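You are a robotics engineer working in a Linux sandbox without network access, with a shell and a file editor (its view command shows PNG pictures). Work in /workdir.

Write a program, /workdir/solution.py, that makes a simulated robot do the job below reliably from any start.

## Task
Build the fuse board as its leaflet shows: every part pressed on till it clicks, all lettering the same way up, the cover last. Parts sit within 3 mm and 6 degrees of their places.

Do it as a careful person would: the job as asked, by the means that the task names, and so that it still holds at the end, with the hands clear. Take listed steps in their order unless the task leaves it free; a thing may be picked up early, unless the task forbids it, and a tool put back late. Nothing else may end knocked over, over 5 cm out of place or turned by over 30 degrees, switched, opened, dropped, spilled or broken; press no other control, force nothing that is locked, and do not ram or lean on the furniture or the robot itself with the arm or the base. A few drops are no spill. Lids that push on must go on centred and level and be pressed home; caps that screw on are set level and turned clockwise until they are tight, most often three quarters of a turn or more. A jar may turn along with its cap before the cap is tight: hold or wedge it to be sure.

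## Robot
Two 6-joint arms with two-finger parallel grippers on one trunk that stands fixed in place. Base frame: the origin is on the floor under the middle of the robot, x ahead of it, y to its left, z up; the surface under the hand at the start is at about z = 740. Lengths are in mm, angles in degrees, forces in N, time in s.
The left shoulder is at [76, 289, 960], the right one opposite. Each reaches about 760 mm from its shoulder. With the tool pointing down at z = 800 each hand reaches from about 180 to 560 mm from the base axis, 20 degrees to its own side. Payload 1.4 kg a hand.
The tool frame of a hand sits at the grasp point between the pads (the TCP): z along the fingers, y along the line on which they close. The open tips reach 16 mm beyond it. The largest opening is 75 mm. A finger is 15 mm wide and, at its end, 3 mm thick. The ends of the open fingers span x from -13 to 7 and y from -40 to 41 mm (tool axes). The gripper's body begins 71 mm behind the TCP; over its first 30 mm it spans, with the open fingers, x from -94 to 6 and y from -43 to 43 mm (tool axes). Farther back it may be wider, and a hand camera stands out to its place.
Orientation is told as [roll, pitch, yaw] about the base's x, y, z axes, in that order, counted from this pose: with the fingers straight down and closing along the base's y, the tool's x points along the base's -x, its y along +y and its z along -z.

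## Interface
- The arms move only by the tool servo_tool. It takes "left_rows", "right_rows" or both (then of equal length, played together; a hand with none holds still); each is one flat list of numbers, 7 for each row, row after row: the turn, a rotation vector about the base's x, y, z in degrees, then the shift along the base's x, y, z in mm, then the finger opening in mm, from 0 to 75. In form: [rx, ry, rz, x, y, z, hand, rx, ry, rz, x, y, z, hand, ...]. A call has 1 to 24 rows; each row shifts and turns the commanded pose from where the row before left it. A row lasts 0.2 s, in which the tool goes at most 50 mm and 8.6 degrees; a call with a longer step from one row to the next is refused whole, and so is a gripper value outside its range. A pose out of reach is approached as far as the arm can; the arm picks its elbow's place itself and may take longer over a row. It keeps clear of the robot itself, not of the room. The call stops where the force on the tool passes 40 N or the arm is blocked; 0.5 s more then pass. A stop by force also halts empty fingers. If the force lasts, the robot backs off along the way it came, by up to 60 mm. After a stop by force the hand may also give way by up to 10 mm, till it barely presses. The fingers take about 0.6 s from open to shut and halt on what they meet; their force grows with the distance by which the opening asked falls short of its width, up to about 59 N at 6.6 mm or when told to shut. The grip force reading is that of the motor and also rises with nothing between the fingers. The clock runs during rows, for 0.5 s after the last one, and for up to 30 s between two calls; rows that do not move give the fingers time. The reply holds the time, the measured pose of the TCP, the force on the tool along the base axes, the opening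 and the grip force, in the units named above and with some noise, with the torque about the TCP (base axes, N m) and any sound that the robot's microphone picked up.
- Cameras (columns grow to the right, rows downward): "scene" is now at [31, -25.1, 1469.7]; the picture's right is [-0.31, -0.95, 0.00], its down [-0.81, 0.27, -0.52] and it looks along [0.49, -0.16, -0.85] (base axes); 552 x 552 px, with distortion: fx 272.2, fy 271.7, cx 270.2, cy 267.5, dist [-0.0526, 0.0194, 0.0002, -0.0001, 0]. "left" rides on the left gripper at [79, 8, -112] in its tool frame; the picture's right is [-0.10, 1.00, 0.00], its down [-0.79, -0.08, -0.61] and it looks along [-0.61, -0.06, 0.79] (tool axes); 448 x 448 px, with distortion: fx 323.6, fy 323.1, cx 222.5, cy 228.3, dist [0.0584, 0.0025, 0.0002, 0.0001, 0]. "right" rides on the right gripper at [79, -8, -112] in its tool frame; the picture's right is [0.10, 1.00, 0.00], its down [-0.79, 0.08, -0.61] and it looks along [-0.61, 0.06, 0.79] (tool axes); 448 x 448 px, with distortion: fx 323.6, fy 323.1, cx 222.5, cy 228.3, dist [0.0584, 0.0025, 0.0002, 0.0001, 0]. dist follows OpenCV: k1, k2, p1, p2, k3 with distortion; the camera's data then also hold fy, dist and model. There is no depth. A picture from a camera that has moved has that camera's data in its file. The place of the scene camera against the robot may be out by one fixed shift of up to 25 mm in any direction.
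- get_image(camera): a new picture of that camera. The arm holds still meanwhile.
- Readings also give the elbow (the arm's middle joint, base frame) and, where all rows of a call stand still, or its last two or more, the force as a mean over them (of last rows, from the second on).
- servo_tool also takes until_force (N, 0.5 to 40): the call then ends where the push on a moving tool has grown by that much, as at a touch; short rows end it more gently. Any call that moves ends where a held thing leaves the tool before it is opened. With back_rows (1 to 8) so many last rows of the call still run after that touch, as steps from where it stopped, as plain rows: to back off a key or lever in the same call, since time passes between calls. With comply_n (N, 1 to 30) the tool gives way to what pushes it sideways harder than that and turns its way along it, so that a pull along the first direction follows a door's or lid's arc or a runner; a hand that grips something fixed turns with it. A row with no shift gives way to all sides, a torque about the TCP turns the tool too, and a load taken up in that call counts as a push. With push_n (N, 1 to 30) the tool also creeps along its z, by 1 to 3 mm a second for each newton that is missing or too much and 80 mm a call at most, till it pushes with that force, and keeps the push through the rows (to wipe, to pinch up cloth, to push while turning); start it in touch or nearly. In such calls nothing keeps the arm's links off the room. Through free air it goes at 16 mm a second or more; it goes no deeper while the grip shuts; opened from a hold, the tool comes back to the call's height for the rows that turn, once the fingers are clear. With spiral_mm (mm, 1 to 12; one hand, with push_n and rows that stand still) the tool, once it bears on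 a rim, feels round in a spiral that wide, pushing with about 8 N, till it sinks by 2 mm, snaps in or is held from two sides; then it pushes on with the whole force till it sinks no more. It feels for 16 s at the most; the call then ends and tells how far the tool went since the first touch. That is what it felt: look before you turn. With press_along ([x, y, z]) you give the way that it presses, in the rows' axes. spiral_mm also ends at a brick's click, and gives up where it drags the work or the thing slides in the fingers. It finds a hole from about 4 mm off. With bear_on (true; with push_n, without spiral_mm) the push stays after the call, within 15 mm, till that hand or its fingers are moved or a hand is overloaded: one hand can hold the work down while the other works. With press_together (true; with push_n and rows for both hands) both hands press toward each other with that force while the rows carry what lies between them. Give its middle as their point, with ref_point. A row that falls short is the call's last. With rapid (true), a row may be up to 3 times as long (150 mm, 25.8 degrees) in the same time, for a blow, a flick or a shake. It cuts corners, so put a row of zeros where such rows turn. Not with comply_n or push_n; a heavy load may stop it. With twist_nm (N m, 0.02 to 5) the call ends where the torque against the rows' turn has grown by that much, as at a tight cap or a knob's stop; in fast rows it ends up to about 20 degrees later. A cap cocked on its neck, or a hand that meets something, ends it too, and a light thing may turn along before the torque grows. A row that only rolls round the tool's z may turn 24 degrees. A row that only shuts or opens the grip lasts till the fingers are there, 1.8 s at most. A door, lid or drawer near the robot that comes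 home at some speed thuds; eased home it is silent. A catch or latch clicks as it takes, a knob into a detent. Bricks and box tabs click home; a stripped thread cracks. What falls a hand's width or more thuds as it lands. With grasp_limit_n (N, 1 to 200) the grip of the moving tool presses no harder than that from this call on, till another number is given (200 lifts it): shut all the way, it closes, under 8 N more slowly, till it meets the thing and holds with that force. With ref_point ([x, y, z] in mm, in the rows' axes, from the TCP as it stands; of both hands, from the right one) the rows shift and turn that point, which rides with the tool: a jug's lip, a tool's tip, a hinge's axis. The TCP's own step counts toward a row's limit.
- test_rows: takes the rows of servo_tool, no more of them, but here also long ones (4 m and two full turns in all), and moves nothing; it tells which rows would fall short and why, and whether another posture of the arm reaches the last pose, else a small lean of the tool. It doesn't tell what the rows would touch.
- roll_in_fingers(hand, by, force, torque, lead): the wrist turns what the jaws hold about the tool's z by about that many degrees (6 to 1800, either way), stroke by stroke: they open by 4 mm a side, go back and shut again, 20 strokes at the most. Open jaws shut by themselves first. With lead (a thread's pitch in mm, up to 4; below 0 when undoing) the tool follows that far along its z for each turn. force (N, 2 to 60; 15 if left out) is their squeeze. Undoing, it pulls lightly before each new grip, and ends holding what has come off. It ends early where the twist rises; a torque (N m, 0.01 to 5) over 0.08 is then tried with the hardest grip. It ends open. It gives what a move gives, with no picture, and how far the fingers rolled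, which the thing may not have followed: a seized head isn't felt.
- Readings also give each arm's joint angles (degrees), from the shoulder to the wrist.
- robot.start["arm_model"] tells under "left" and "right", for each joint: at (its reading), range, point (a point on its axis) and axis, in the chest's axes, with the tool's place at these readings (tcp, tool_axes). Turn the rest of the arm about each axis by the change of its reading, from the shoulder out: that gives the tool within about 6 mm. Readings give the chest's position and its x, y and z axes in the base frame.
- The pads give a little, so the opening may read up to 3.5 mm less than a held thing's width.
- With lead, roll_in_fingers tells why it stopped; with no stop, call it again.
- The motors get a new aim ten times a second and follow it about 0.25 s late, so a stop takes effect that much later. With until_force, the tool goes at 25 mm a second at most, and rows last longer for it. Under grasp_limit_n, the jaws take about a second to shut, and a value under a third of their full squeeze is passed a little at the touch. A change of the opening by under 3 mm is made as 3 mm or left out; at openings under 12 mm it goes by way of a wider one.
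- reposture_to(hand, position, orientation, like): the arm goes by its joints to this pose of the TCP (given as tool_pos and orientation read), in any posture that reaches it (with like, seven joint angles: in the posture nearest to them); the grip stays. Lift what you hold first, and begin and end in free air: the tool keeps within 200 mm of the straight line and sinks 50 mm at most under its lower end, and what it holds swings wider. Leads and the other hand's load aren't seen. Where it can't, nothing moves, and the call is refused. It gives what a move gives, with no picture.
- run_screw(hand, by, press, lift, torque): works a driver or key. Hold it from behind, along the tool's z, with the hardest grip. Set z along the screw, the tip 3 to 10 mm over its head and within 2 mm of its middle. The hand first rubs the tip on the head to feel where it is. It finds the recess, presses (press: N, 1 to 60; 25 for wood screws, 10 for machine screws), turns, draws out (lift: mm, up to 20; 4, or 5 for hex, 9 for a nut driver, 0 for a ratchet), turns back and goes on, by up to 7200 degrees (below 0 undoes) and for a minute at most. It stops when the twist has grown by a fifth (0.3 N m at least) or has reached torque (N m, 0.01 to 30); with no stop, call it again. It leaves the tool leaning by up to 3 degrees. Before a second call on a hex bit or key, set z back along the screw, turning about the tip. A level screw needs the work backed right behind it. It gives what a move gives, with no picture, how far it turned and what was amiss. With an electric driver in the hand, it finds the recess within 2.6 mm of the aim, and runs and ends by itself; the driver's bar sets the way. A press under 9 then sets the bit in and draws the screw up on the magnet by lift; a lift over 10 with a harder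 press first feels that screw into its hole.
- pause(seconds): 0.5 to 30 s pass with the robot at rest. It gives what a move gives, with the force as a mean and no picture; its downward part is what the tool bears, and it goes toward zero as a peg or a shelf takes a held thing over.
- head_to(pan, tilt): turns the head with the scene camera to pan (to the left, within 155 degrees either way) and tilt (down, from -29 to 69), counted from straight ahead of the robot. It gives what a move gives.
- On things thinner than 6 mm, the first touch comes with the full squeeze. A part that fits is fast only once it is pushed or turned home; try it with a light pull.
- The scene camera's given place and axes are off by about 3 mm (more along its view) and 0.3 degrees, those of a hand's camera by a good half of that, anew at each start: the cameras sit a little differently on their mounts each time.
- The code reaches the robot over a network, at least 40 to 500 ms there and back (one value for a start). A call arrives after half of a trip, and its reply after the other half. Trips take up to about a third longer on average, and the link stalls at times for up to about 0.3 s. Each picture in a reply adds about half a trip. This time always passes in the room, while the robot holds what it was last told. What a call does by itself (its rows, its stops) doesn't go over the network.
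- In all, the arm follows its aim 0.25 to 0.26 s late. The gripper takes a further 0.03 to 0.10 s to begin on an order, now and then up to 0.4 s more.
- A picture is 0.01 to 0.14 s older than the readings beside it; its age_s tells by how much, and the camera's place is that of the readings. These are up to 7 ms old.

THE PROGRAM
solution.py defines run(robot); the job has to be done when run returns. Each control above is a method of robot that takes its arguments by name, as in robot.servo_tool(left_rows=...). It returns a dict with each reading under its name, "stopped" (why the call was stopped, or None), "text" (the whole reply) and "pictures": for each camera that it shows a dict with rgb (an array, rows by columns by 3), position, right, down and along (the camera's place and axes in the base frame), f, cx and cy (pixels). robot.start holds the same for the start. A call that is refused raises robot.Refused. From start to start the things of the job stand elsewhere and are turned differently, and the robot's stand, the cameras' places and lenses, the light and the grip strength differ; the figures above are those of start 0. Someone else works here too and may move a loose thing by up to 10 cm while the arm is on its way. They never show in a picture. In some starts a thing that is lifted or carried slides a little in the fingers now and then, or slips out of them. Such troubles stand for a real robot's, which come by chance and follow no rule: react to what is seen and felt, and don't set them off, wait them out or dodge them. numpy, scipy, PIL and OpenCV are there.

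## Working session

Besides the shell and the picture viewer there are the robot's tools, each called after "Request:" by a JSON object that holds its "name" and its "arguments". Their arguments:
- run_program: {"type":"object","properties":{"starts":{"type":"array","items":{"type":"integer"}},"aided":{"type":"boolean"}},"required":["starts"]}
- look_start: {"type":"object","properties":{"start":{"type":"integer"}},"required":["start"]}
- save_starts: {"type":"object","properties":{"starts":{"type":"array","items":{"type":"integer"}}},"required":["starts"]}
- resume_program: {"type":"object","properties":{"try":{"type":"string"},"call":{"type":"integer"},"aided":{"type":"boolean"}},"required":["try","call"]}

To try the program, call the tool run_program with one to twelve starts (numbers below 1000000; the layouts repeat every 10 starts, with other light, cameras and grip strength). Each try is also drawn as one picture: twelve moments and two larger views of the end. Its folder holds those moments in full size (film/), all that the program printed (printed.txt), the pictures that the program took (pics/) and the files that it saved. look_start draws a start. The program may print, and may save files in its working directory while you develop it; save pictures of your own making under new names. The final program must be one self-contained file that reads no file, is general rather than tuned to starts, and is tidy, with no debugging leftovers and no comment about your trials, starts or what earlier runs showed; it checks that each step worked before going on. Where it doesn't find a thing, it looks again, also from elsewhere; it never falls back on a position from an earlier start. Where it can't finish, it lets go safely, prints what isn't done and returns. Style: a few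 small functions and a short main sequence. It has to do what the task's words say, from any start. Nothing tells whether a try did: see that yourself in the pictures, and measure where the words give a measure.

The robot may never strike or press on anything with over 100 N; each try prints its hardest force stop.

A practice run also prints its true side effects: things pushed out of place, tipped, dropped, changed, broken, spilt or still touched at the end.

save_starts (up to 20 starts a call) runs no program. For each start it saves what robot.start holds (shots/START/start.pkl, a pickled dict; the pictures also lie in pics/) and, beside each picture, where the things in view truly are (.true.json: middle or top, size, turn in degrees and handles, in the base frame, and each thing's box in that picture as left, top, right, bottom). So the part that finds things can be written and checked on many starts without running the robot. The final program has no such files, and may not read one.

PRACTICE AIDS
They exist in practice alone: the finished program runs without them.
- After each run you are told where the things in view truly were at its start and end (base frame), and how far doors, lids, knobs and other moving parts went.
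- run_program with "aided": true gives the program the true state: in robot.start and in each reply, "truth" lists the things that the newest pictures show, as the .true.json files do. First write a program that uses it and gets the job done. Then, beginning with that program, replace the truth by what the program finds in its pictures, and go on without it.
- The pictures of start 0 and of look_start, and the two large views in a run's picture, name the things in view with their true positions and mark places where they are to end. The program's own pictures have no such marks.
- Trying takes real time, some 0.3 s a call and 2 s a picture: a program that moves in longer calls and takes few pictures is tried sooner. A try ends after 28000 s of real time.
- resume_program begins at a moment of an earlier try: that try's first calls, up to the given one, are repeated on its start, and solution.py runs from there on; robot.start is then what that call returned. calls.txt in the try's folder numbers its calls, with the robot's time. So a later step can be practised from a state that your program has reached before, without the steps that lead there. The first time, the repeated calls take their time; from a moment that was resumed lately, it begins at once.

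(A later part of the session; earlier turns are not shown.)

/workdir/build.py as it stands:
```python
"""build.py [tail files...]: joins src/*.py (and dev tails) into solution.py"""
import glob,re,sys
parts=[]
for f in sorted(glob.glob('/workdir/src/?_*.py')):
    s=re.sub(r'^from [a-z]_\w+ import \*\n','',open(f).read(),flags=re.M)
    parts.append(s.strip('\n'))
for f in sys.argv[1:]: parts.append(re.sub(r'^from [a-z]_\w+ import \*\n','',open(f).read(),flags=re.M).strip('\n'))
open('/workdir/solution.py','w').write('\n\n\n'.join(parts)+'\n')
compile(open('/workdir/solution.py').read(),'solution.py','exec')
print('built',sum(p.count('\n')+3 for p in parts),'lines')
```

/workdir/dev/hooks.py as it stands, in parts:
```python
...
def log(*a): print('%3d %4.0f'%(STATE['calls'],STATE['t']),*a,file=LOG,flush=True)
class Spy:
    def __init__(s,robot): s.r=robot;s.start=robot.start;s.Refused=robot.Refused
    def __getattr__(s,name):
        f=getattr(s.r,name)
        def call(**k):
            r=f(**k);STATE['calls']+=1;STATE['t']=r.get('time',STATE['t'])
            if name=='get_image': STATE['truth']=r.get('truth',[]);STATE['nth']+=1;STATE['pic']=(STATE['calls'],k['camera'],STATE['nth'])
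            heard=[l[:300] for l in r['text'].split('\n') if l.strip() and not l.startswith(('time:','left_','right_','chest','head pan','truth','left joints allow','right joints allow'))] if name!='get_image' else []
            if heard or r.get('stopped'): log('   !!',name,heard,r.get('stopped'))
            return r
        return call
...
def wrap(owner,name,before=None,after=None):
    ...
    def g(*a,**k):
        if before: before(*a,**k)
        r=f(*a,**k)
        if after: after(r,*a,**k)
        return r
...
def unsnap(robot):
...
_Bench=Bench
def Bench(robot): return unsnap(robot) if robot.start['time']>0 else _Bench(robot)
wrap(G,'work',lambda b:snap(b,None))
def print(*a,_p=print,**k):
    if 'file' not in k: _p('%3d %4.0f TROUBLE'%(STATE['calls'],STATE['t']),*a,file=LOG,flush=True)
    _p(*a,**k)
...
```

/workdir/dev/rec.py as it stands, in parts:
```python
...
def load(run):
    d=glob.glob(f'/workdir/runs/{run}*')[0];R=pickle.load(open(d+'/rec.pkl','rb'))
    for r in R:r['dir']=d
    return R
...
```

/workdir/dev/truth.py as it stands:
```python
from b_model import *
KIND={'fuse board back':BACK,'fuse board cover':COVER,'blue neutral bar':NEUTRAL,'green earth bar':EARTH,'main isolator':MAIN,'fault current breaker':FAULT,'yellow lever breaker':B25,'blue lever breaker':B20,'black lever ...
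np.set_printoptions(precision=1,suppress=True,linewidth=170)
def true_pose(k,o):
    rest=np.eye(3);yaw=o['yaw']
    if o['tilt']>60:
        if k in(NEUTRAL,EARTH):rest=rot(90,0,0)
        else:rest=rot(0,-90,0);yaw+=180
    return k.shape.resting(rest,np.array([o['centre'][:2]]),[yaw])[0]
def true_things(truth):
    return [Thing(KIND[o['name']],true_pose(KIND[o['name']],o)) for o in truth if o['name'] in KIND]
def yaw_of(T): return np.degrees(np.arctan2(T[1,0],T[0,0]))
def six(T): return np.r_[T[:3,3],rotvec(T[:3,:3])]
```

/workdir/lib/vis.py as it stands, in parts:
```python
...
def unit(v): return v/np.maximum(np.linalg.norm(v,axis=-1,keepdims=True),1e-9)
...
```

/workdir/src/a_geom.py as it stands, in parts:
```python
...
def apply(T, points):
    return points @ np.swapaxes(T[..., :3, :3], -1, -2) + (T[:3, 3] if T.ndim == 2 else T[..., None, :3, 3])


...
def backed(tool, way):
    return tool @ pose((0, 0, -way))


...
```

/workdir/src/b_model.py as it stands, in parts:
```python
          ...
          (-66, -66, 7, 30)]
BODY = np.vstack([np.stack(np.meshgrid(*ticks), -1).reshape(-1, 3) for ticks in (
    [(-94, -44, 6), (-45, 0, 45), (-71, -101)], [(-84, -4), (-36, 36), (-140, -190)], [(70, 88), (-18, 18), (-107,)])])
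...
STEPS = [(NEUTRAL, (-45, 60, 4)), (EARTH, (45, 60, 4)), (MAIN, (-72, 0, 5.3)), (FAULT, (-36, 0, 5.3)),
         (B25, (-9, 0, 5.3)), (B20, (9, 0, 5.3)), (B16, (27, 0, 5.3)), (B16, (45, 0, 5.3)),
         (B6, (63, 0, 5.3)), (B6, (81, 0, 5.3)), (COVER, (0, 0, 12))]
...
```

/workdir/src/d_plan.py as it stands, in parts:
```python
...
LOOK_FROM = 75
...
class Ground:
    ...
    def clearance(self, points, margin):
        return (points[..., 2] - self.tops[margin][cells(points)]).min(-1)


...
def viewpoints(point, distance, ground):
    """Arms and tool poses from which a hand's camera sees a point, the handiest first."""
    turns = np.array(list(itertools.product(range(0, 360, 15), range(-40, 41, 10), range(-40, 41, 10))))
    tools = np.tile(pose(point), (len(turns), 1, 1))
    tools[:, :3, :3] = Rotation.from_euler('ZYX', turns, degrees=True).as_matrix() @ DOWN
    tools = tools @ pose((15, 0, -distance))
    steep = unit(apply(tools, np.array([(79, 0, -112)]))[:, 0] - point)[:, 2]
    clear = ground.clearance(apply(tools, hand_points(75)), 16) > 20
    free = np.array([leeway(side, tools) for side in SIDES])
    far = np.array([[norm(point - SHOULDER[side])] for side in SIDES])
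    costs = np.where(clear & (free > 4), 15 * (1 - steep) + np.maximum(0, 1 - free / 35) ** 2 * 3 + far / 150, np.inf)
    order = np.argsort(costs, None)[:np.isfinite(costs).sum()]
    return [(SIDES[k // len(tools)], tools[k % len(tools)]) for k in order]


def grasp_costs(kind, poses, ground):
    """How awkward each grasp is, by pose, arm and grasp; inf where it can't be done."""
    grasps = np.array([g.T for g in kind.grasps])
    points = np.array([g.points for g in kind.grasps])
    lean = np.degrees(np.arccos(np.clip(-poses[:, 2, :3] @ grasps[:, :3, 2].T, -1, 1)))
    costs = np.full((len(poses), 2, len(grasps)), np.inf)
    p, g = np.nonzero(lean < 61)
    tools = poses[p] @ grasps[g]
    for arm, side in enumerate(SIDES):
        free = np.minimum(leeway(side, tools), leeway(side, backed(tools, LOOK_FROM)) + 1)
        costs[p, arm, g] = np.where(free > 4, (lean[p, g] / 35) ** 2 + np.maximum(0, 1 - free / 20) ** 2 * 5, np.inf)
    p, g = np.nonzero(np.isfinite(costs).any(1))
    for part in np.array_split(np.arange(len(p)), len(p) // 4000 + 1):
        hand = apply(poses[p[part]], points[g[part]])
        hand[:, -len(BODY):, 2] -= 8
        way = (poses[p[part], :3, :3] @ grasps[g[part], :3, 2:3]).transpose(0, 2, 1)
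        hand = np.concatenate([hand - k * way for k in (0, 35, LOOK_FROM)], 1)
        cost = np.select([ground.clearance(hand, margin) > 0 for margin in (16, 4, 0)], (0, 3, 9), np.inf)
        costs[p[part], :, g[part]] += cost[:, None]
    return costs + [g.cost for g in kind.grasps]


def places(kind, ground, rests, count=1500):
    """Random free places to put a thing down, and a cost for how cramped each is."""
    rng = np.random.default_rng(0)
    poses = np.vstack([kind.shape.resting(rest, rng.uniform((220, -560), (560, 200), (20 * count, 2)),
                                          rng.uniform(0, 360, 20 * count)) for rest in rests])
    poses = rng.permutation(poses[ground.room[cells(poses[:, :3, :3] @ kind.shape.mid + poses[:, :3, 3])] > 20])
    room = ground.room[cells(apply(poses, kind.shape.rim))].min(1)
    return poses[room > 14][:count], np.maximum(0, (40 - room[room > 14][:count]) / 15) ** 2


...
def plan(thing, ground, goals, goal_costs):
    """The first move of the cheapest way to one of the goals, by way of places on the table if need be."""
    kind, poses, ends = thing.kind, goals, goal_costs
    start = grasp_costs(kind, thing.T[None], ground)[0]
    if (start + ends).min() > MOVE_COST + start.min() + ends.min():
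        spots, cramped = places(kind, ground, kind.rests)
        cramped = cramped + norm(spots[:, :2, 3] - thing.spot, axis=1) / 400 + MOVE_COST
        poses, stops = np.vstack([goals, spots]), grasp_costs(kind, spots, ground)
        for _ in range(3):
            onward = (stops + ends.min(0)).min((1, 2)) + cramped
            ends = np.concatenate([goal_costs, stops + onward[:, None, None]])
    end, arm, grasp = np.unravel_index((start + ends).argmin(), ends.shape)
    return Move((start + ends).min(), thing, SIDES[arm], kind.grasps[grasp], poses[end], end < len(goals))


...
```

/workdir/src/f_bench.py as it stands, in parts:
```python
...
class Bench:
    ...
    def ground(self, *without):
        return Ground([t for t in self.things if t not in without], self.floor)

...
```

Request:
{"name": "run_program", "arguments": {"starts": [28], "aided": true}}

```text
start 28: the program ran to its end; ended at 267 s after 99 calls; force stops 0; side effects: none; picture: runs/034_start28/film.png
truly, at the start (base frame, mm): fuse board back middle [409.0, -131.0, 752.0], turned -85.0 degrees; blue neutral bar middle [544.0, -35.0, 746.0], turned -70.0 degrees; green earth bar middle [272.0, -206.0, 746.0], turned -108.0 degrees; main isolator middle [539.0, -502.0, 758.0], turned -68.0 degrees; fault current breaker middle [501.0, -314.0, 758.0], turned 124.0 degrees; yellow lever breaker middle [269.0, 92.0, 778.0], turned -104.0 degrees; blue lever breaker middle [425.0, 80.0, 778.0], turned -73.0 degrees; black lever breaker middle [527.0, 45.0, 778.0], turned -80.0 degrees; black lever breaker middle [419.0, 22.0, 778.0], turned -93.0 degrees; green lever breaker middle [472.0, 156.0, 778.0], turned -63.0 degrees; green lever breaker middle [375.0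, 162.0, 778.0], turned -98.0 degrees; fuse board cover middle [329.0, -420.0, 771.0], turned -101.0 degrees; screw foot middle [355.0, 410.0, 766.0], turned -90.0 degrees; screw foot middle [355.0, 330.0, 766.0], turned -90.0 degrees; screw foot middle [435.0, 410.0, 766.0], turned -90.0 degrees; thick pine block middle [395.0, 370.0, 753.0], turned -90.0 degrees
truly, at the end (base frame, mm): fuse board back middle [409.0, -131.0, 752.0], turned -85.0 degrees; blue neutral bar middle [272.0, 133.0, 746.0], turned -23.0 degrees; main isolator middle [539.0, -502.0, 758.0], turned -68.0 degrees; fault current breaker middle [501.0, -314.0, 758.0], turned 124.0 degrees; yellow lever breaker middle [269.0, 92.0, 778.0], turned -104.0 degrees; blue lever breaker middle [425.0, 80.0, 778.0], turned -73.0 degrees; black lever breaker middle [527.0, 45.0, 778.0], turned -80.0 degrees; black lever breaker middle [419.0, 22.0, 778.0], turned -93.0 degrees; green lever breaker middle [472.0, 156.0, 778.0], turned -63.0 degrees; green lever breaker middle [382.0, 160.0, 778.0], turned -98.0 degrees; fuse board cover middle [329.0, -420.0, 771.0], turned -101.0 degrees; screw foot middle [355.0, 330.0, 766.0], turned -90.0 degrees; screw foot middle [355.0, 410.0, 766.0], turned -90.0 degrees; screw foot middle [435.0, 330.0, 766.0], turned -90.0 degrees; screw foot middle [435.0, 410.0, 766.0], turned -90.0 degrees; thick pine block middle [395.0, 370.0, 753.0], turned -90.0 degrees
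the blue neutral bar is not as expected
the blue neutral bar is not as expected
the blue neutral bar is not as expected
the blue neutral bar is not as expected
calls 99 t 266.5 cpu 40
```

```bash
cd /workdir; cut -c1-230 runs/034_start28/log.txt | head -120
```

```text
  3    6       follow 17 1 r - err [-0.3 -2.   0.5] [-0.15 -0.09 -0.07 -0.19  0.35 -0.15] F [1.1, 0.3, -2.3]
  4    9       follow 9 1 l - err [ 0.4 -1.3  0.1] [-0.03 -0.32  0.25 -0.17 -0.44  0.17] F [4.8, 2.9, 2.4]
  6   10   track lost [] shift [0. 0. 0.] back [409.0, -131.0] y-85 t0
  7   18       follow 16 1 r - err [-3.   0.2 -2.1] [ 0.1  -0.04  0.46  0.1   0.08 -0.19] F [-0.1, -1.0, 2.9]
  8   18     identify back 0.54 [ 407.3 -129.5  744.5] off [-6.3  1.1] yaw -81 up 1.00 ['fuse board  [409.0, -131.0] y-85 t0 z740.0'] pic 8
 10   27       follow 25 1 r - err [-1.1  1.5  0.8] [ 0.23 -0.14 -0.13  0.44 -0.21  0.55] F [6.2, 0.2, 0.1]
 11   27     identify cover 0.73 [ 332.3 -418.7  769.8] off [6.3 3.1] yaw 82 up 1.00 ['fuse board  [329.0, -420.0] y-101 t0 z740.0'] pic 11
 12   32       follow 16 1 r - err [-0.3 -0.3 -0.7] [-0.02  0.17 -0.12  0.13  0.    0.22] F [-9.5, -3.0, -0.1]
 13   32     identify fault current breaker 0.82 [ 504.2 -311.2  755. ] off [-19.6   0.4] yaw 117 up -0.03 ['fault curre [501.0, -314.0] y124 t90 z740.0'] pic 13
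 14   37       follow 10 1 r - err [-2.7 -4.2  0.3] [-0.49 -0.45  0.84 -0.6   0.21 -0.09] F [-9.0, 1.4, 0.6]
 15   37     identify main isolator 0.84 [ 544.  -500.3  754.1] off [10.3  7.8] yaw 176 up 0.01 ['main isolat [539.0, -502.0] y-68 t90 z740.0'] pic 15
 17   46       follow 16 1 r - err [ 1.9  0.4 -0.5] [ 0.34  0.26 -0.15 -0.11  0.    0.14] F [5.1, -2.3, 2.1]
 18   50       follow 15 1 l - err [-2.  -1.1 -1.6] [ 0.21  0.16  0.24 -0.01 -0.01 -0.03] F [-0.1, -0.7, 1.9]
 19   50     identify green breaker 0.82 [375.8 162.7 776.5] off [19.8 -9.1] yaw -97 up 1.00 ['green lever [375.0, 162.0] y-98 t0 z740.0'] pic 19
 20   57       follow 11 1 l - err [0.8 1.5 0.1] [-0.16 -0.3   0.23 -0.22  0.28 -0.27] F [-5.5, 3.7, -0.1]
 21   57     identify yellow breaker 0.78 [267.7  86.8 777.2] off [ 22.2 -15.7] yaw -104 up 1.00 ['yellow leve [269.0, 92.0] y-104 t0 z740.0'] pic 21
 22   64       follow 21 1 l - err [-2.3  1.   0.7] [-0.17 -0.13  0.01  0.26  0.43 -0.37] F [0.8, -0.5, -3.3]
 24   71       follow 26 1 r - err [-0.8  3.2 -2.5] [ 0.26  0.53 -0.51  0.15 -0.24 -0.17] F [-7.8, -7.4, 0.2]
 25   71     identify blue neutral bar 0.67 [546.  -27.  744.9] off [ 9.7 10.8] yaw -67 up -0.03 ['blue neutra [544.0, -35.0] y-70 t90 z740.0'] pic 25
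 27   80       follow 26 1 r - err [ 0.9 -0.6  0. ] [ 0.    0.06 -0.09 -0.16 -0.03  0.  ] F [4.3, -4.1, 3.0]
 28   84       follow 17 1 l - err [-0.3 -1.3 -2. ] [ 0.12  0.29  0.11 -0.29 -0.2  -0.03] F [-7.2, 0.4, 0.7]
 29   84     identify green breaker 0.71 [472.1 155.4 776.7] off [9.9 3.1] yaw -62 up 1.00 ['green lever [472.0, 156.0] y-63 t0 z740.0'] pic 29
 30   89       follow 10 1 l - err [-1.7 -2.6 -2.2] [ 0.48  0.    0.43 -0.61  0.29  0.09] F [-6.9, 2.3, 1.3]
 31   89     identify black breaker 0.74 [419.7  15.4 778.6] off [-24.6 -10.4] yaw -93 up 1.00 ['black lever [419.0, 22.0] y-93 t0 z740.0'] pic 31
 32   93       follow 7 1 l - err [ 0.7  1.5 -1.5] [-0.26  0.37 -0.18  0.2  -0.07  0.27] F [6.4, -1.4, -1.7]
 33   93     identify blue breaker 0.69 [424.2  78.2 778.3] off [20.4  4.1] yaw -72 up 1.00 ['blue lever  [425.0, 80.0] y-73 t0 z740.0'] pic 33
 34   98       follow 9 1 l - err [ 2.7  1.9 -0.7] [-0.29  0.44 -0.62  0.17  0.    0.02] F [-7.5, 2.0, -0.1]
 35   98     identify black breaker 0.69 [526.5  39.3 779.4] off [12.7 -4.4] yaw -80 up 1.00 ['black lever [527.0, 45.0] y-80 t0 z740.0'] pic 35
 36  104       follow 17 1 l - err [-0.9  0.7  2. ] [-0.12 -0.14 -0.32  0.34  0.18 -0.12] F [5.2, 2.4, 1.9]
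 37  108       follow 16 1 r - err [-1.2  1.4  0.8] [ 0.24 -0.11  0.05  0.19 -0.16  0.11] F [0.5, -0.2, 2.5]
 38  108     identify green earth bar 0.60 [ 269.4 -206.5  740.9] off [ -2.4 -19.9] yaw -104 up -0.02 ['green earth [272.0, -206.0] y-108 t90 z740.0'] pic 38
 39  114       follow 16 1 r - err [ 1.   1.1 -0.4] [ 0.38 -0.27  0.32 -0.37  0.16  0.48] F [2.5, 1.0, -3.3]
 41  115   track lost [] shift [  6.8  -2.1 -17.1] back [409.0, -131.0] y-85 t0
 41  115 PICK blue neutral bar [544. -35.] left x 45.0 lean 45
 43  125       follow 27 1 l - err [-4.3 -1.  -5.4] [ 0.44  0.32  0.54 -0.2   0.12  0.03] F [-0.6, -0.8, 3.6]
 44  125     identify blue neutral bar 0.48 [539.1 -49.1 757.6] off [ -5.  -14.1] yaw -69 up -0.00 ['blue neutra [544.0, -35.0] y-70 t90 z740.0'] pic 44
 45  129       follow 4 1 l - err [-0.6 -0.1 -0.2] [ 0.06 -0.08  0.21 -0.11  0.04 -0.02] F [6.7, -10.1, -2.9]
 46  129     match blue neutral bar 0.64 [ 1.5 -0.3  3.2  0.1 -0.6  0.2] pic 46
 47  131       follow 6 0 l - err [-1.6  0.8 -1.8] [-0.   -0.15  0.6  -0.31 -0.26 -0.53] F [-9.6, 8.5, 3.3]
 49  134       follow 3 1 l blue  err [ 3.4 -2.   8.2] [-0.14 -0.99  0.46 -0.95 -0.19 -0.15] F [-1.0, 1.2, -4.4]
 50  134     match blue neutral bar 0.58 [ 2.8  2.4  0.9 -0.1 -0.3 -0.1] pic 50
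 50  134   held w 55.1 [ 0.7  2.4  0.5 -0.1 -0.6 -0.1]
 50  134 PUT [266.6 147.9 740. ] yaw -21
 52  144       follow 36 1 l blue  err [-3.4 -0.8  0.8] [ 0.07 -0.31  0.8  -0.25 -0.26  0.37] F [0.4, -0.5, 2.8]
 53  146       follow 5 0 l blue  err [2.2 0.1 4.7] [-0.03 -0.74 -0.52  1.31 -0.12 -0.63] F [-4.1, -1.5, 6.0]
 54  148       follow 2 0 l blue  err [ 2.8 -0.5 12.3] [-0.28 -2.17  0.1   1.95 -0.99 -0.46] F [-1.2, 1.3, 14.0]
 54  148   let_go [276.4 158.8 767.5] [-1.2, 1.3, 14.0]
 57  152       follow 4 0 l - err [ 1.7  0.5 -2. ] [-0.07  0.72 -0.62  0.05 -0.04 -0.36] F [-0.9, -2.4, -4.7]
 58  156       follow 14 1 l - err [-1.5  1.3  4.3] [-0.41 -0.28 -0.75  0.73 -0.05 -0.51] F [-0.6, -0.3, -2.7]
 60  157   track lost [] shift [  6.8  -2.1 -17.1] back [409.0, -131.0] y-85 t0
 60  157 PICK blue neutral bar [273.6 139.2] right x -7.5 lean 7
 62  166       follow 30 1 r - err [-4.6  3.3  0.5] [ 0.25  0.33 -0.74  0.41 -1.2   0.05] F [-6.5, -11.0, -0.1]
 63  166     identify fault current breaker 0.29 [274.1 109.  757.1] off [  0.6 -30.1] yaw 175 up 0.01 ['blue neutra [272.0, 133.0] y-23 t90 z740.0', 'yellow leve [269.0, 92.0] y-104 t0 z740.0'] pic 63
 63  166 TROUBLE the blue neutral bar is not as expected
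 65  176       follow 30 1 r - err [-1.9  0.   1.3] [ 0.01 -0.18 -0.08  0.4   0.42  0.01] F [5.1, -3.5, 2.9]
 67  177   track lost [] shift [  6.8  -2.1 -17.1] back [409.0, -131.0] y-85 t0
 68  182       follow 19 1 l - err [-3.1 -0.4  0.7] [ 0.18 -0.33  0.45  0.22 -0.11  0.55] F [-0.4, 1.1, 3.0]
 69  182     identify blue neutral bar 0.65 [272.9 129.1 745.6] off [16.1 -7.6] yaw -22 up 0.02 ['blue neutra [272.0, 133.0] y-23 t90 z740.0'] pic 69
 70  188       follow 19 1 l - err [-2.   1.1  0.5] [-0.37 -0.02 -0.06  0.26  0.13 -0.27] F [0.5, -0.4, -3.2]
 72  189   track lost [] shift [  6.9  -2.3 -17.5] back [409.0, -131.0] y-85 t0
 72  189 PICK blue neutral bar [270.9 131.1] right x 82.5 lean 8
 74  200       follow 30 1 r - err [-6.2  2.8 -1. ] [ 0.4   0.33 -0.36  0.29 -1.18  0.05] F [-0.7, 0.4, 2.9]
 75  200     identify fault current breaker 0.32 [268.3 120.  759.2] off [ -2.6 -11.1] yaw -169 up -0.01 ['blue neutra [272.0, 133.0] y-23 t90 z740.0', 'yellow leve [269.0, 92.0] y-104 t0 z740.0'] pic 75
 75  200 TROUBLE the blue neutral bar is not as expected
 77  209       follow 30 1 r - err [-2.  -1.2  0.3] [-0.18 -0.05  0.02  0.16  0.52  0.12] F [5.6, -2.9, 2.3]
 79  210   track lost [] shift [  6.9  -2.3 -17.5] back [409.0, -131.0] y-85 t0
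 80  216       follow 19 1 l - err [ 0.3 -0.2 -0.9] [-0.05  0.04  0.16 -0.34 -0.13 -0.01] F [1.4, 0.6, 3.0]
 81  216     identify blue neutral bar 0.65 [272.6 129.3 746.4] off [ 7.7 -4.3] yaw -22 up -0.02 ['blue neutra [272.0, 133.0] y-23 t90 z740.0'] pic 81
 82  222       follow 19 1 l - err [-0.9 -0.9 -0.2] [ 0.15 -0.12  0.21  0.09  0.23  0.25] F [0.9, -1.4, -3.1]
 84  223   track lost [] shift [  6.9  -2.5 -17.7] back [409.0, -131.0] y-85 t0
 84  223 PICK blue neutral bar [272.6 131.3] right x 75.0 lean 15
 86  233       follow 30 1 r - err [-5.8  1.  -1.6] [ 0.46  0.15  0.09  0.2  -0.63  0.15] F [0.3, 1.2, 2.7]
 87  233     identify fault current breaker 0.38 [279.4 125.2 766.3] off [ 6.8 -6.1] yaw 153 up -0.01 ['blue neutra [272.0, 133.0] y-23 t90 z740.0'] pic 87
 87  233 TROUBLE the blue neutral bar is not as expected
 89  243       follow 31 1 r - err [-3.   0.7  0.2] [ 0.07 -0.68  0.65 -0.05  0.59  0.17] F [3.6, -1.6, 1.8]
 91  244   track lost [] shift [  6.9  -2.5 -17.7] back [409.0, -131.0] y-85 t0
 92  249       follow 19 1 l - err [-1.  -0.3 -0.2] [ 0.01 -0.04  0.2  -0.03 -0.15  0.26] F [-1.1, 1.4, 3.2]
 93  249     identify blue neutral bar 0.63 [272.9 129.3 746.1] off [14.  -6.8] yaw -22 up 0.01 ['blue neutra [272.0, 133.0] y-23 t90 z740.0'] pic 93
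 94  255       follow 19 1 l - err [ 0.6 -0.7  1.3] [ 0.3   0.01 -0.3   0.28  0.1  -0.  ] F [0.2, -1.7, -4.0]
 96  257   track lost [] shift [  6.9  -2.6 -17.9] back [409.0, -131.0] y-85 t0
 96  257 PICK blue neutral bar [272.9 131.3] right x 75.0 lean 15
 98  266       follow 30 1 r - err [-2.3  0.2 -1.3] [ 0.09  0.13  0.07  0.03 -0.51 -0.09] F [-0.2, -0.8, 2.3]
 99  266     identify yellow breaker 0.38 [281.  128.4 750.1] off [ 8.1 -2.9] yaw 148 up -0.02 ['blue neutra [272.0, 133.0] y-23 t90 z740.0'] pic 99
 99  266 TROUBLE the blue neutral bar is not as expected
 99  266 TROUBLE calls 99 t 266.5 cpu 40
```

View /workdir/runs/034_start28/film.png

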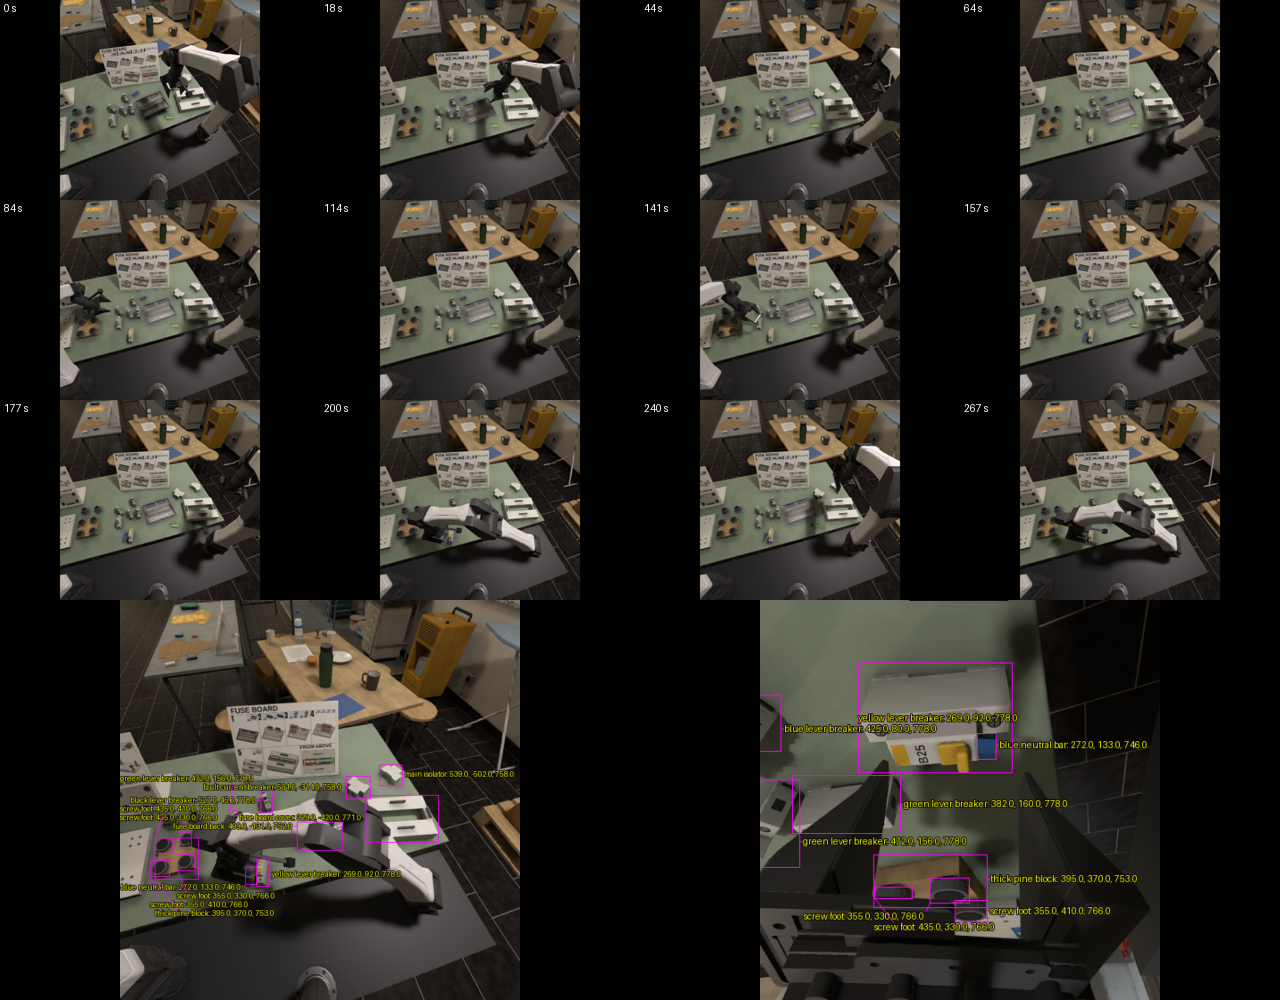

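```bash
cd /workdir; cat dev/rec.py; cd dev; python3 rec.py 034 1.3 44 46 50 63 2>&1 | tail; cd ..; python3 - <<'E'
import pickle
R=pickle.load(open('/workdir/runs/034_start28/rec.pkl','rb'))
for r in R:
    print(r['pic'][0],[o['centre'][:2] for o in r['truth'] if o['name'].startswith('green lever')],end='; ')
E
```

```text
from show import *
from d_find import *
from PIL import Image
def load(run):
    d=glob.glob(f'/workdir/runs/{run}*')[0];R=pickle.load(open(d+'/rec.pkl','rb'))
    for r in R:r['dir']=d
    return R
def board_shape(n):
    boxes=BACK.shape.boxes
    for kind,seat in STEPS:
        if len(boxes)>=n:break
        boxes=boxes+shifted(kind.shape.boxes,seat)
    return Shape(boxes,3)
_S={}
def shape_of(name):
    if name not in _S: _S[name]=board_shape(int(name[5:])) if name.startswith('board') else [k for k in (BACK,COVER,LEAFLET,*SMALL) if k.name==name][0].shape
    return _S[name]
def view(r):
    calls=[int(l.split()[0]) for l in open(r['dir']+'/calls.txt') if 'get_image' in l]
    files=sorted([f[:-5] for f in glob.glob(r['dir']+'/pics/*.json') if '/000_' not in f and 'true' not in f],key=lambda f:int(f.split('/')[-1].split('_')[0]))
    f=files[calls.index(r['pic'][0]-('/021' in r['dir']))-len(calls)];p=json.load(open(f+'.json'));p['rgb']=np.array(Image.open(f+'.png').convert('RGB'))
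    return View(p,r['tool'],r['width'])
def at(R,n): return [r for r in R if r['pic'][0]==n]
def shown(r,k=3,crop=480,T=None,plain=False):
    v=view(r);items=[(shape_of(r['shape']),r['T'] if T is None else T)]+[(shape_of(s),U,(0,255,255)) for s,U in r['others']]
    if plain:
        c=v.project(items[-1][1],items[-1][0].mid);return draw(v,[],k,crop,at=c,text='%d'%r['pic'][0])
    return draw(v,items,k,crop,'%d %s %.2f'%(r['pic'][0],r['shape'],r['score']),mask=True,at=v.project(items[-1][1],items[-1][0].mid))
if __name__=='__main__':
    R=load(sys.argv[1]);k=float(sys.argv[2]);ims=[]
    for a in sys.argv[3:]:
        r=at(R,abs(int(a)))[-1];ims.append(shown(r,k,plain=a[0]=='-'))
    sheet(ims,3)
8 [[472.0, 156.0], [375.0, 162.0]]; 11 [[472.0, 156.0], [375.0, 162.0]]; 13 [[472.0, 156.0], [375.0, 162.0]]; 15 [[472.0, 156.0], [375.0, 162.0]]; 19 [[472.0, 156.0], [375.0, 162.0]]; 21 [[472.0, 156.0], [375.0, 162.0]]; 25 [[472.0, 156.0], [375.0, 162.0]]; 29 [[472.0, 156.0], [375.0, 162.0]]; 31 [[472.0, 156.0], [375.0, 162.0]]; 33 [[472.0, 156.0], [375.0, 162.0]]; 35 [[472.0, 156.0], [375.0, 162.0]]; 38 [[472.0, 156.0], [375.0, 162.0]]; 44 [[472.0, 156.0], [375.0, 162.0]]; 46 [[472.0, 156.0], [375.0, 162.0]]; 50 [[472.0, 156.0], [375.0, 162.0]]; 63 [[472.0, 156.0], [382.0, 160.0]]; 69 [[472.0, 156.0], [382.0, 160.0]]; 75 [[472.0, 156.0], [382.0, 160.0]]; 81 [[472.0, 156.0], [382.0, 160.0]]; 87 [[472.0, 156.0], [382.0, 160.0]]; 93 [[472.0, 156.0], [382.0, 160.0]]; 99 [[472.0, 156.0], [382.0, 160.0]]; 
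```

View /workdir/m.png

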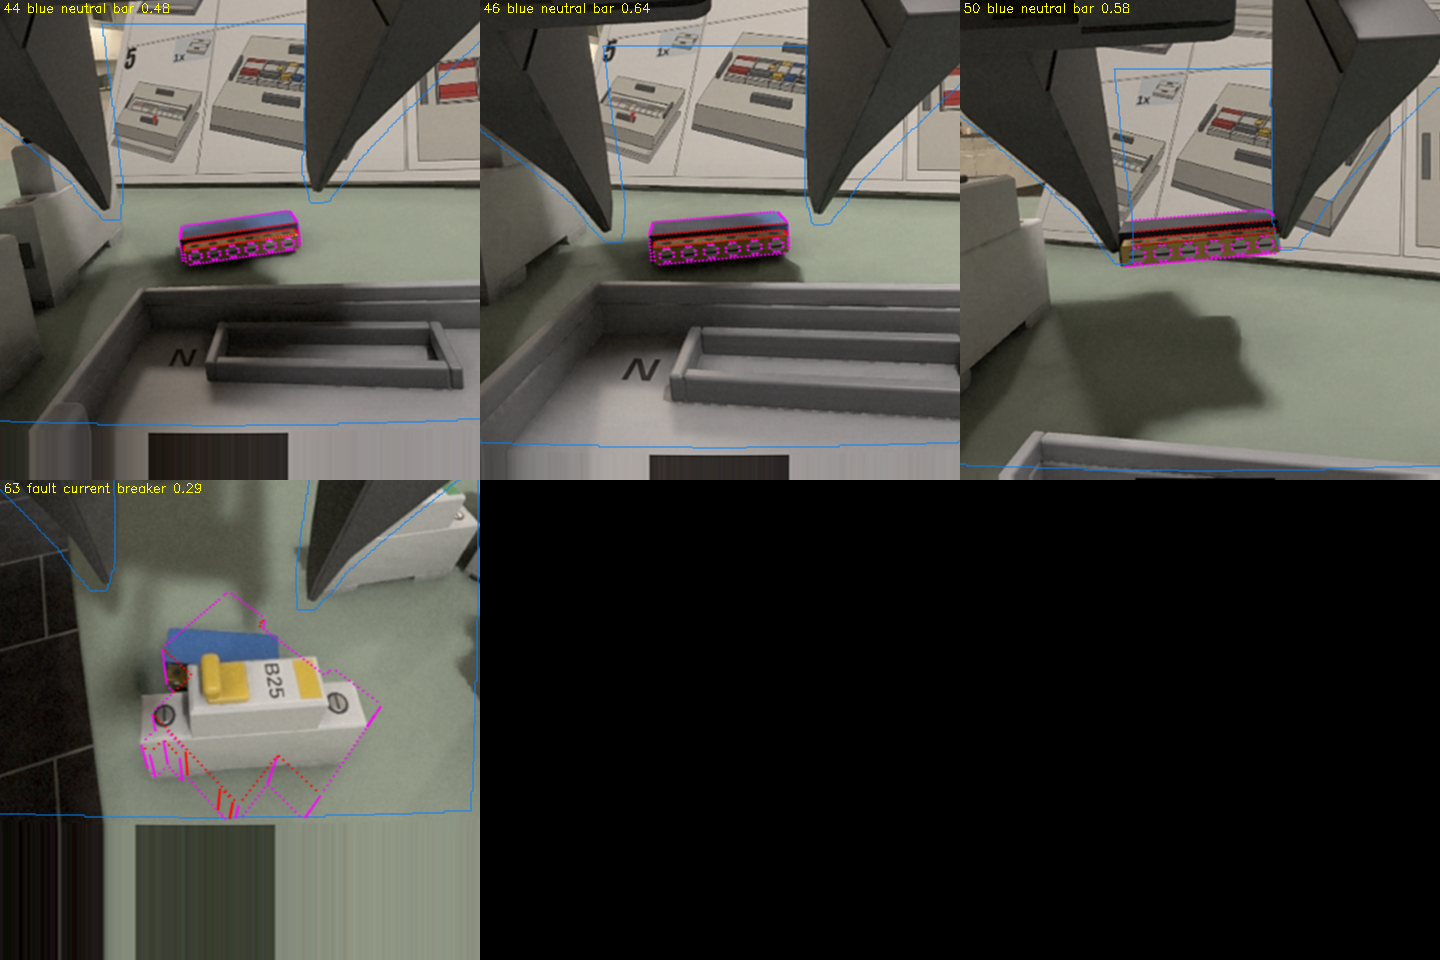

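```bash
cd /workdir; python3 - <<'E'
s=open('src/d_plan.py').read()
s=s.replace("(0, 3, 9), np.inf)","(0, 6, 13), np.inf)")
s=s.replace('''def places(kind''','''def sight_costs(kind, poses, ground):
    """How badly the hand's camera sees the thing on the way to each grasp: from too low, or past something."""
    middles = apply(poses, kind.shape.mid[None])
    ways = apply(poses, np.array([apply(backed(g.T, LOOK_FROM), CAMERA) for g in kind.grasps])) - middles
    lines = np.stack([np.float32(middles + share * ways) for share in (.1, .18, .27, .4)], 2)
    hidden = 6 * (ground.clearance(lines, 4) < 0) + 3 * (ground.clearance(lines, 16) < 0)
    return (hidden + (6 * np.maximum(0, .7 - unit(ways)[..., 2])) ** 2)[:, None]


def places(kind''')
s=s.replace("start = grasp_costs(kind, thing.T[None], ground)[0]","start = (grasp_costs(kind, thing.T[None], ground) + sight_costs(kind, thing.T[None], ground))[0]")
s=s.replace("""        for _ in range(3):
            onward = (stops + ends.min(0)).min((1, 2)) + cramped""","""        takes = stops + sight_costs(kind, spots, ground)
        for _ in range(3):
            onward = (takes + ends.min(0)).min((1, 2)) + cramped""")
s=s.replace("np.maximum(0, (40 - room[room > 14][:count]) / 15) ** 2","np.maximum(0, (45 - room[room > 14][:count]) / 14) ** 2")
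s=s.replace("steep = unit(apply(tools, np.array([(79, 0, -112)]))[:, 0] - point)[:, 2]","steep = unit(apply(tools, CAMERA[None])[:, 0] - point)[:, 2]")
open('src/d_plan.py','w').write(s)
s=open('src/b_model.py').read()
s=s.replace("BODY = np.vstack","CAMERA = np.array([79, 0, -112])\nBODY = np.vstack")
open('src/b_model.py','w').write(s)
s=open('dev/hooks.py').read()
s=s.replace("""            if name=='get_image': STATE""","""            if r.get('truth'): moved(r['truth'])
            if name=='get_image': STATE""")
s=s.replace("class Spy:","""SEEN={}
def moved(truth):
    held=[a.held[0].kind for a in STATE.get('arms',{}).values() if a.held]+STATE.get('last',[])
    for o in truth:
        old=SEEN.setdefault(o['name'],[]);new=np.r_[o['centre'],o['yaw'],o['tilt']];n=2 if o['name'][:7] in('black l','green l') else 1
        if o['name'] not in KIND: continue
        d=[norm((p-new)[:3]) for p in old]
        if len(old)<n and (not d or min(d)>12): old.append(new);continue
        k=int(np.argmin(d))
        if d[k]>3.5:
            if KIND[o['name']] not in held and KIND[o['name']] not in STATE.get('built',[]): log('   ** moved',o['name'],old[k],'->',new)
            old[k]=new
class Spy:""")
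s=s.replace("def Bench(robot): return unsnap(robot) if robot.start['time']>0 else _Bench(robot)","""def Bench(robot):
    b=unsnap(robot) if robot.start['time']>0 else _Bench(robot);STATE['arms']=b.arms;return b
wrap(G,'pick',lambda b,t,s,g:STATE.update(last=[t.kind],built=[k for k,_ in STEPS[:len(STEPS)-len(b.steps)] if k not in [k for k,_ in b.steps]]))""")
open('dev/hooks.py','w').write(s)
E
(python3 tplan.py 8 0 1 > /tmp/a.txt &  python3 tplan.py 4 5 7 >/tmp/b.txt; wait); cat /tmp/a.txt /tmp/b.txt;  python3 build.py dev/truth.py dev/hooks.py dev/nocover.py
```

```text
== layout 8 13 unhandy 4.0 
  green ea [ 272. -204.] 28.9: [r z-22 23/23 to 260,-233] [r x+52 37/53 to 270,5] [r y-8 8/8] 3.7s
  main iso [ 546. -509.] 20.4: [r y+112 23/23 to 488,-518] [r y+52 37/53 to 478,-506] [r y+0 0/0] 9.6s
== layout 0 13 unhandy 28.3 (array([ 452., -117.]), -72, '0.8', '')
  blue neu [ 357. -256.] 22.3: [r z-8 7/7 to 329,-267] [r x+52 37/53 to 535,-313] [r y+8 8/8] 3.8s
  green ea [ 472. -263.] 25.2: [r x+82 8/8 to 321,-280] [r x+52 38/53 to 348,-270] [r y+0 0/0] 3.7s
  main iso [ 591. -481.] 38.9: [r z+60 30/30 to 589,-485] [r y+60 30/60 to 326,-252] [r y+0 0/0] 7.3s
  fault cu [ 593. -365.] 35.5: [r z+120 30/30 to 550,-449] [r y+45 45/45 to 527,-360] [r y+8 8/8] 5.9s
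== layout 1 13 unhandy 2.4 
  blue neu [ 496. -413.] 19.3: [r x+98 8/8 to 322,-192] [r x+52 37/53 to 338,-58] [r y+8 8/8] 3.8s
  green ea [550. 128.] 19.1: [l x+105 15/15 to 323,-124] [r x+52 38/53 to 334,-41] [r y+0 0/0] 4.0s
  main iso [ 630. -571.] 39.3: [r z+128 38/38 to 502,-502] [r y+112 23/23 to 327,-293] [r y+45 45/45 to 501,-383] [r y+8 8/8] 9.8s
== layout 4 13 unhandy 10.8 (array([ 361., -140.]), -73, '5.0', '')
  blue neu [230.  21.] 40.9: [r z-22 23/23 to 449,-24] [r z-15 15/15 to 556,-470] [r x+52 37/53 to 503,-503] [r y+8 8/8] 6.6s
  green ea [ 487. -299.] 21.7: [r x+68 23/23 to 556,-470] [r x+52 37/53 to 533,-503] [r x+0 0/0] 3.8s
  main iso [ 483. -407.] 15.6: [r y+90 0/0 to 480,-455] [r y+52 37/53 to 477,-425] [r y+0 0/0] 11.3s
  fault cu [ 521. -143.] 17.2: [r y+105 15/15 to 530,-400] [r y+60 30/60 to 482,-388] [r y+0 0/0] 12.3s
== layout 5 13 unhandy 8.6 (array([ 442., -147.]), 115, '0.1', '')
  blue neu [281.  12.] 21.4: [r z+8 8/8 to 531,-417] [r x+52 38/53 to 541,-352] [r y+8 8/8] 3.4s
  green ea [ 255. -134.] 21.9: [r z+0 0/0 to 484,-430] [r x+52 38/53 to 502,-474] [r y-8 8/8] 4.1s
  fault cu [ 268. -255.] 25.9: [r y+75 15/15 to 555,-474] [r y+52 37/52 to 504,-433] [r y+8 7/8] 6.1s
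== layout 7 13 unhandy 44.7 (array([ 476., -165.]), -78, '0.9', '')
  blue neu [ 333. -211.] 19.0: [r x+98 8/8 to 322,-192] [r x+52 37/53 to 322,-138] [r y+8 8/8] 3.8s
  green ea [321.  -3.] 17.8: [l x+90 0/0 to 359,178] [l x+52 37/53 to 327,-26] [r y+0 0/0] 4.0s
  fault cu [ 572. -323.] 19.9: [r y+112 22/23 to 328,-240] [r y+52 37/52 to 535,-410] [r y+8 7/8] 6.7s
built 1377 lines
```

```bash
cd /workdir; ls runs | tail -3; grep -c sight_costs solution.py; tail -3 solution.py
```

```text
033_start21
033_start22
034_start28
3
    if len(bench.steps)<=STOP_AT: bench.steps.clear();bench.overview();log(truth_board());return
    _work(bench)
STOP_AT=1
```

Request:
{"name": "run_program", "arguments": {"starts": [28,21,27], "aided": true}}

```text
start 28: the program ran to its end; ended at 629 s after 292 calls; force stops 0; side effects: wf earth is still touched; picture: runs/035_start28/film.png
truly, at the start (base frame, mm): fuse board back middle [409.0, -131.0, 752.0], turned -85.0 degrees; blue neutral bar middle [544.0, -35.0, 746.0], turned -70.0 degrees; green earth bar middle [272.0, -206.0, 746.0], turned -108.0 degrees; main isolator middle [539.0, -502.0, 758.0], turned -68.0 degrees; fault current breaker middle [501.0, -314.0, 758.0], turned 124.0 degrees; yellow lever breaker middle [269.0, 92.0, 778.0], turned -104.0 degrees; blue lever breaker middle [425.0, 80.0, 778.0], turned -73.0 degrees; black lever breaker middle [527.0, 45.0, 778.0], turned -80.0 degrees; black lever breaker middle [419.0, 22.0, 778.0], turned -93.0 degrees; green lever breaker middle [472.0, 156.0, 778.0], turned -63.0 degrees; green lever breaker middle [375.0, 162.0, 778.0], turned -98.0 degrees; fuse board cover middle [329.0, -420.0, 771.0], turned -101.0 degrees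; screw foot middle [355.0, 410.0, 766.0], turned -90.0 degrees; screw foot middle [355.0, 330.0, 766.0], turned -90.0 degrees; screw foot middle [435.0, 410.0, 766.0], turned -90.0 degrees; thick pine block middle [395.0, 370.0, 753.0], turned -90.0 degrees
truly, at the end (base frame, mm): fuse board back middle [403.0, -140.0, 752.0], turned -88.0 degrees; blue neutral bar middle [461.0, -92.0, 757.0], turned -88.0 degrees; green earth bar middle [464.0, -182.0, 767.0], turned -88.0 degrees; fault current breaker middle [501.0, -314.0, 758.0], turned 124.0 degrees; yellow lever breaker middle [269.0, 93.0, 778.0], turned -104.0 degrees; blue lever breaker middle [425.0, 80.0, 778.0], turned -73.0 degrees; black lever breaker middle [527.0, 45.0, 778.0], turned -80.0 degrees; black lever breaker middle [419.0, 22.0, 778.0], turned -93.0 degrees; green lever breaker middle [472.0, 156.0, 778.0], turned -63.0 degrees; green lever breaker middle [375.0, 162.0, 778.0], turned -98.0 degrees; fuse board cover middle [329.0, -420.0, 771.0], turned -101.0 degrees; screw foot middle [355.0, 410.0, 766.0], turned -90.0 degrees; screw foot middle [355.0, 330.0, 766.0], turned -90.0 degrees; fuse board leaflet middle [734.0, -85.0, 873.0], turned -100.0 degrees; screw foot middle [435.0, 410.0, 766.0], turned -90.0 degrees; thick pine block middle [395.0, 370.0, 753.0], turned -90.0 degrees
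the blue neutral bar is not as expected
the green earth bar is not where it should be
the green earth bar does not click
the green earth bar does not click
calls 292 t 628.8 cpu 48

start 21: the program ran to its end; ended at 279 s after 105 calls; force stops 0; side effects: none; picture: runs/035_start21/film.png
truly, at the start (base frame, mm): fuse board back middle [473.0, -194.0, 752.0], turned -92.0 degrees; blue neutral bar middle [498.0, -413.0, 746.0], turned 82.0 degrees; green earth bar middle [554.0, 128.0, 746.0], turned 30.0 degrees; main isolator middle [630.0, -574.0, 758.0], turned 95.0 degrees; fault current breaker middle [590.0, -383.0, 758.0], turned 140.0 degrees; yellow lever breaker middle [361.0, 28.0, 778.0], turned -103.0 degrees; blue lever breaker middle [501.0, 53.0, 778.0], turned -99.0 degrees; black lever breaker middle [606.0, -44.0, 778.0], turned -73.0 degrees; black lever breaker middle [466.0, -6.0, 778.0], turned -79.0 degrees; green lever breaker middle [691.0, 60.0, 778.0], turned -64.0 degrees; green lever breaker middle [340.0, 114.0, 778.0], turned -104.0 degrees; fuse board cover middle [364.0, -456.0, 771.0], turned -75.0 degrees; screw foot middle [405.0, 360.0, 766.0], turned -90.0 degrees; screw foot middle [405.0, 280.0, 766.0], turned -90.0 degrees; screw foot middle [485.0, 360.0, 766.0], turned -90.0 degrees; thick pine block middle [445.0, 320.0, 753.0], turned -90.0 degrees
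truly, at the end (base frame, mm): fuse board back middle [473.0, -194.0, 752.0], turned -92.0 degrees; blue neutral bar middle [325.0, -208.0, 746.0], turned -174.0 degrees; green earth bar middle [554.0, 128.0, 746.0], turned 30.0 degrees; main isolator middle [630.0, -574.0, 758.0], turned 95.0 degrees; fault current breaker middle [590.0, -383.0, 758.0], turned 140.0 degrees; yellow lever breaker middle [361.0, 28.0, 778.0], turned -103.0 degrees; blue lever breaker middle [501.0, 53.0, 778.0], turned -99.0 degrees; black lever breaker middle [606.0, -44.0, 778.0], turned -73.0 degrees; black lever breaker middle [466.0, -6.0, 778.0], turned -79.0 degrees; green lever breaker middle [691.0, 60.0, 778.0], turned -64.0 degrees; green lever breaker middle [340.0, 114.0, 778.0], turned -104.0 degrees; fuse board cover middle [364.0, -456.0, 771.0], turned -75.0 degrees; screw foot middle [405.0, 360.0, 766.0], turned -90.0 degrees; screw foot middle [405.0, 280.0, 766.0], turned -90.0 degrees; screw foot middle [485.0, 360.0, 766.0], turned -90.0 degrees; thick pine block middle [445.0, 320.0, 753.0], turned -90.0 degrees
the blue neutral bar is not as expected
the blue neutral bar is not as expected
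the blue neutral bar is not as expected
the blue neutral bar is not as expected
calls 105 t 278.9 cpu 37

start 27: the program ran to its end; ended at 373 s after 144 calls; force stops 0; side effects: none; picture: runs/035_start27/film.png
truly, at the start (base frame, mm): fuse board back middle [494.0, -150.0, 752.0], turned 1.0 degrees; blue neutral bar middle [333.0, -211.0, 746.0], turned -89.0 degrees; green earth bar middle [321.0, -3.0, 746.0], turned -167.0 degrees; main isolator middle [585.0, -462.0, 758.0], turned 102.0 degrees; yellow lever breaker middle [456.0, -19.0, 778.0], turned -83.0 degrees; blue lever breaker middle [558.0, 104.0, 778.0], turned -113.0 degrees; black lever breaker middle [591.0, -12.0, 778.0], turned -107.0 degrees; black lever breaker middle [418.0, 74.0, 778.0], turned -66.0 degrees; green lever breaker middle [719.0, 132.0, 778.0], turned -63.0 degrees; green lever breaker middle [517.0, 46.0, 778.0], turned -101.0 degrees; fuse board cover middle [370.0, -415.0, 771.0], turned 82.0 degrees; screw foot middle [405.0, 410.0, 766.0], turned -90.0 degrees; screw foot middle [405.0, 330.0, 766.0], turned -90.0 degrees; thick pine block middle [445.0, 370.0, 753.0], turned -90.0 degrees; screw foot middle [485.0, 410.0, 766.0], turned -90.0 degrees; screw foot middle [485.0, 330.0, 766.0], turned -90.0 degrees
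truly, at the end (base frame, mm): fuse board back middle [473.0, -162.0, 752.0], turned -75.0 degrees; blue neutral bar middle [335.0, -149.0, 754.0], turned 154.0 degrees; green earth bar middle [321.0, -3.0, 746.0], turned -167.0 degrees; main isolator middle [585.0, -462.0, 758.0], turned 102.0 degrees; fault current breaker middle [569.0, -316.0, 758.0], turned 20.0 degrees; yellow lever breaker middle [456.0, -19.0, 778.0], turned -83.0 degrees; blue lever breaker middle [558.0, 104.0, 778.0], turned -113.0 degrees; black lever breaker middle [591.0, -12.0, 778.0], turned -107.0 degrees; black lever breaker middle [418.0, 74.0, 778.0], turned -66.0 degrees; green lever breaker middle [719.0, 132.0, 778.0], turned -63.0 degrees; green lever breaker middle [517.0, 46.0, 778.0], turned -101.0 degrees; fuse board cover middle [370.0, -415.0, 771.0], turned 82.0 degrees; screw foot middle [405.0, 410.0, 766.0], turned -90.0 degrees; screw foot middle [405.0, 330.0, 766.0], turned -90.0 degrees; thick pine block middle [445.0, 370.0, 753.0], turned -90.0 degrees; screw foot middle [485.0, 410.0, 766.0], turned -90.0 degrees
no way is found to take the blue neutral bar
no way is found to take the blue neutral bar
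no way is found to take the blue neutral bar
no way is found to take the blue neutral bar
calls 144 t 373.0 cpu 43
```

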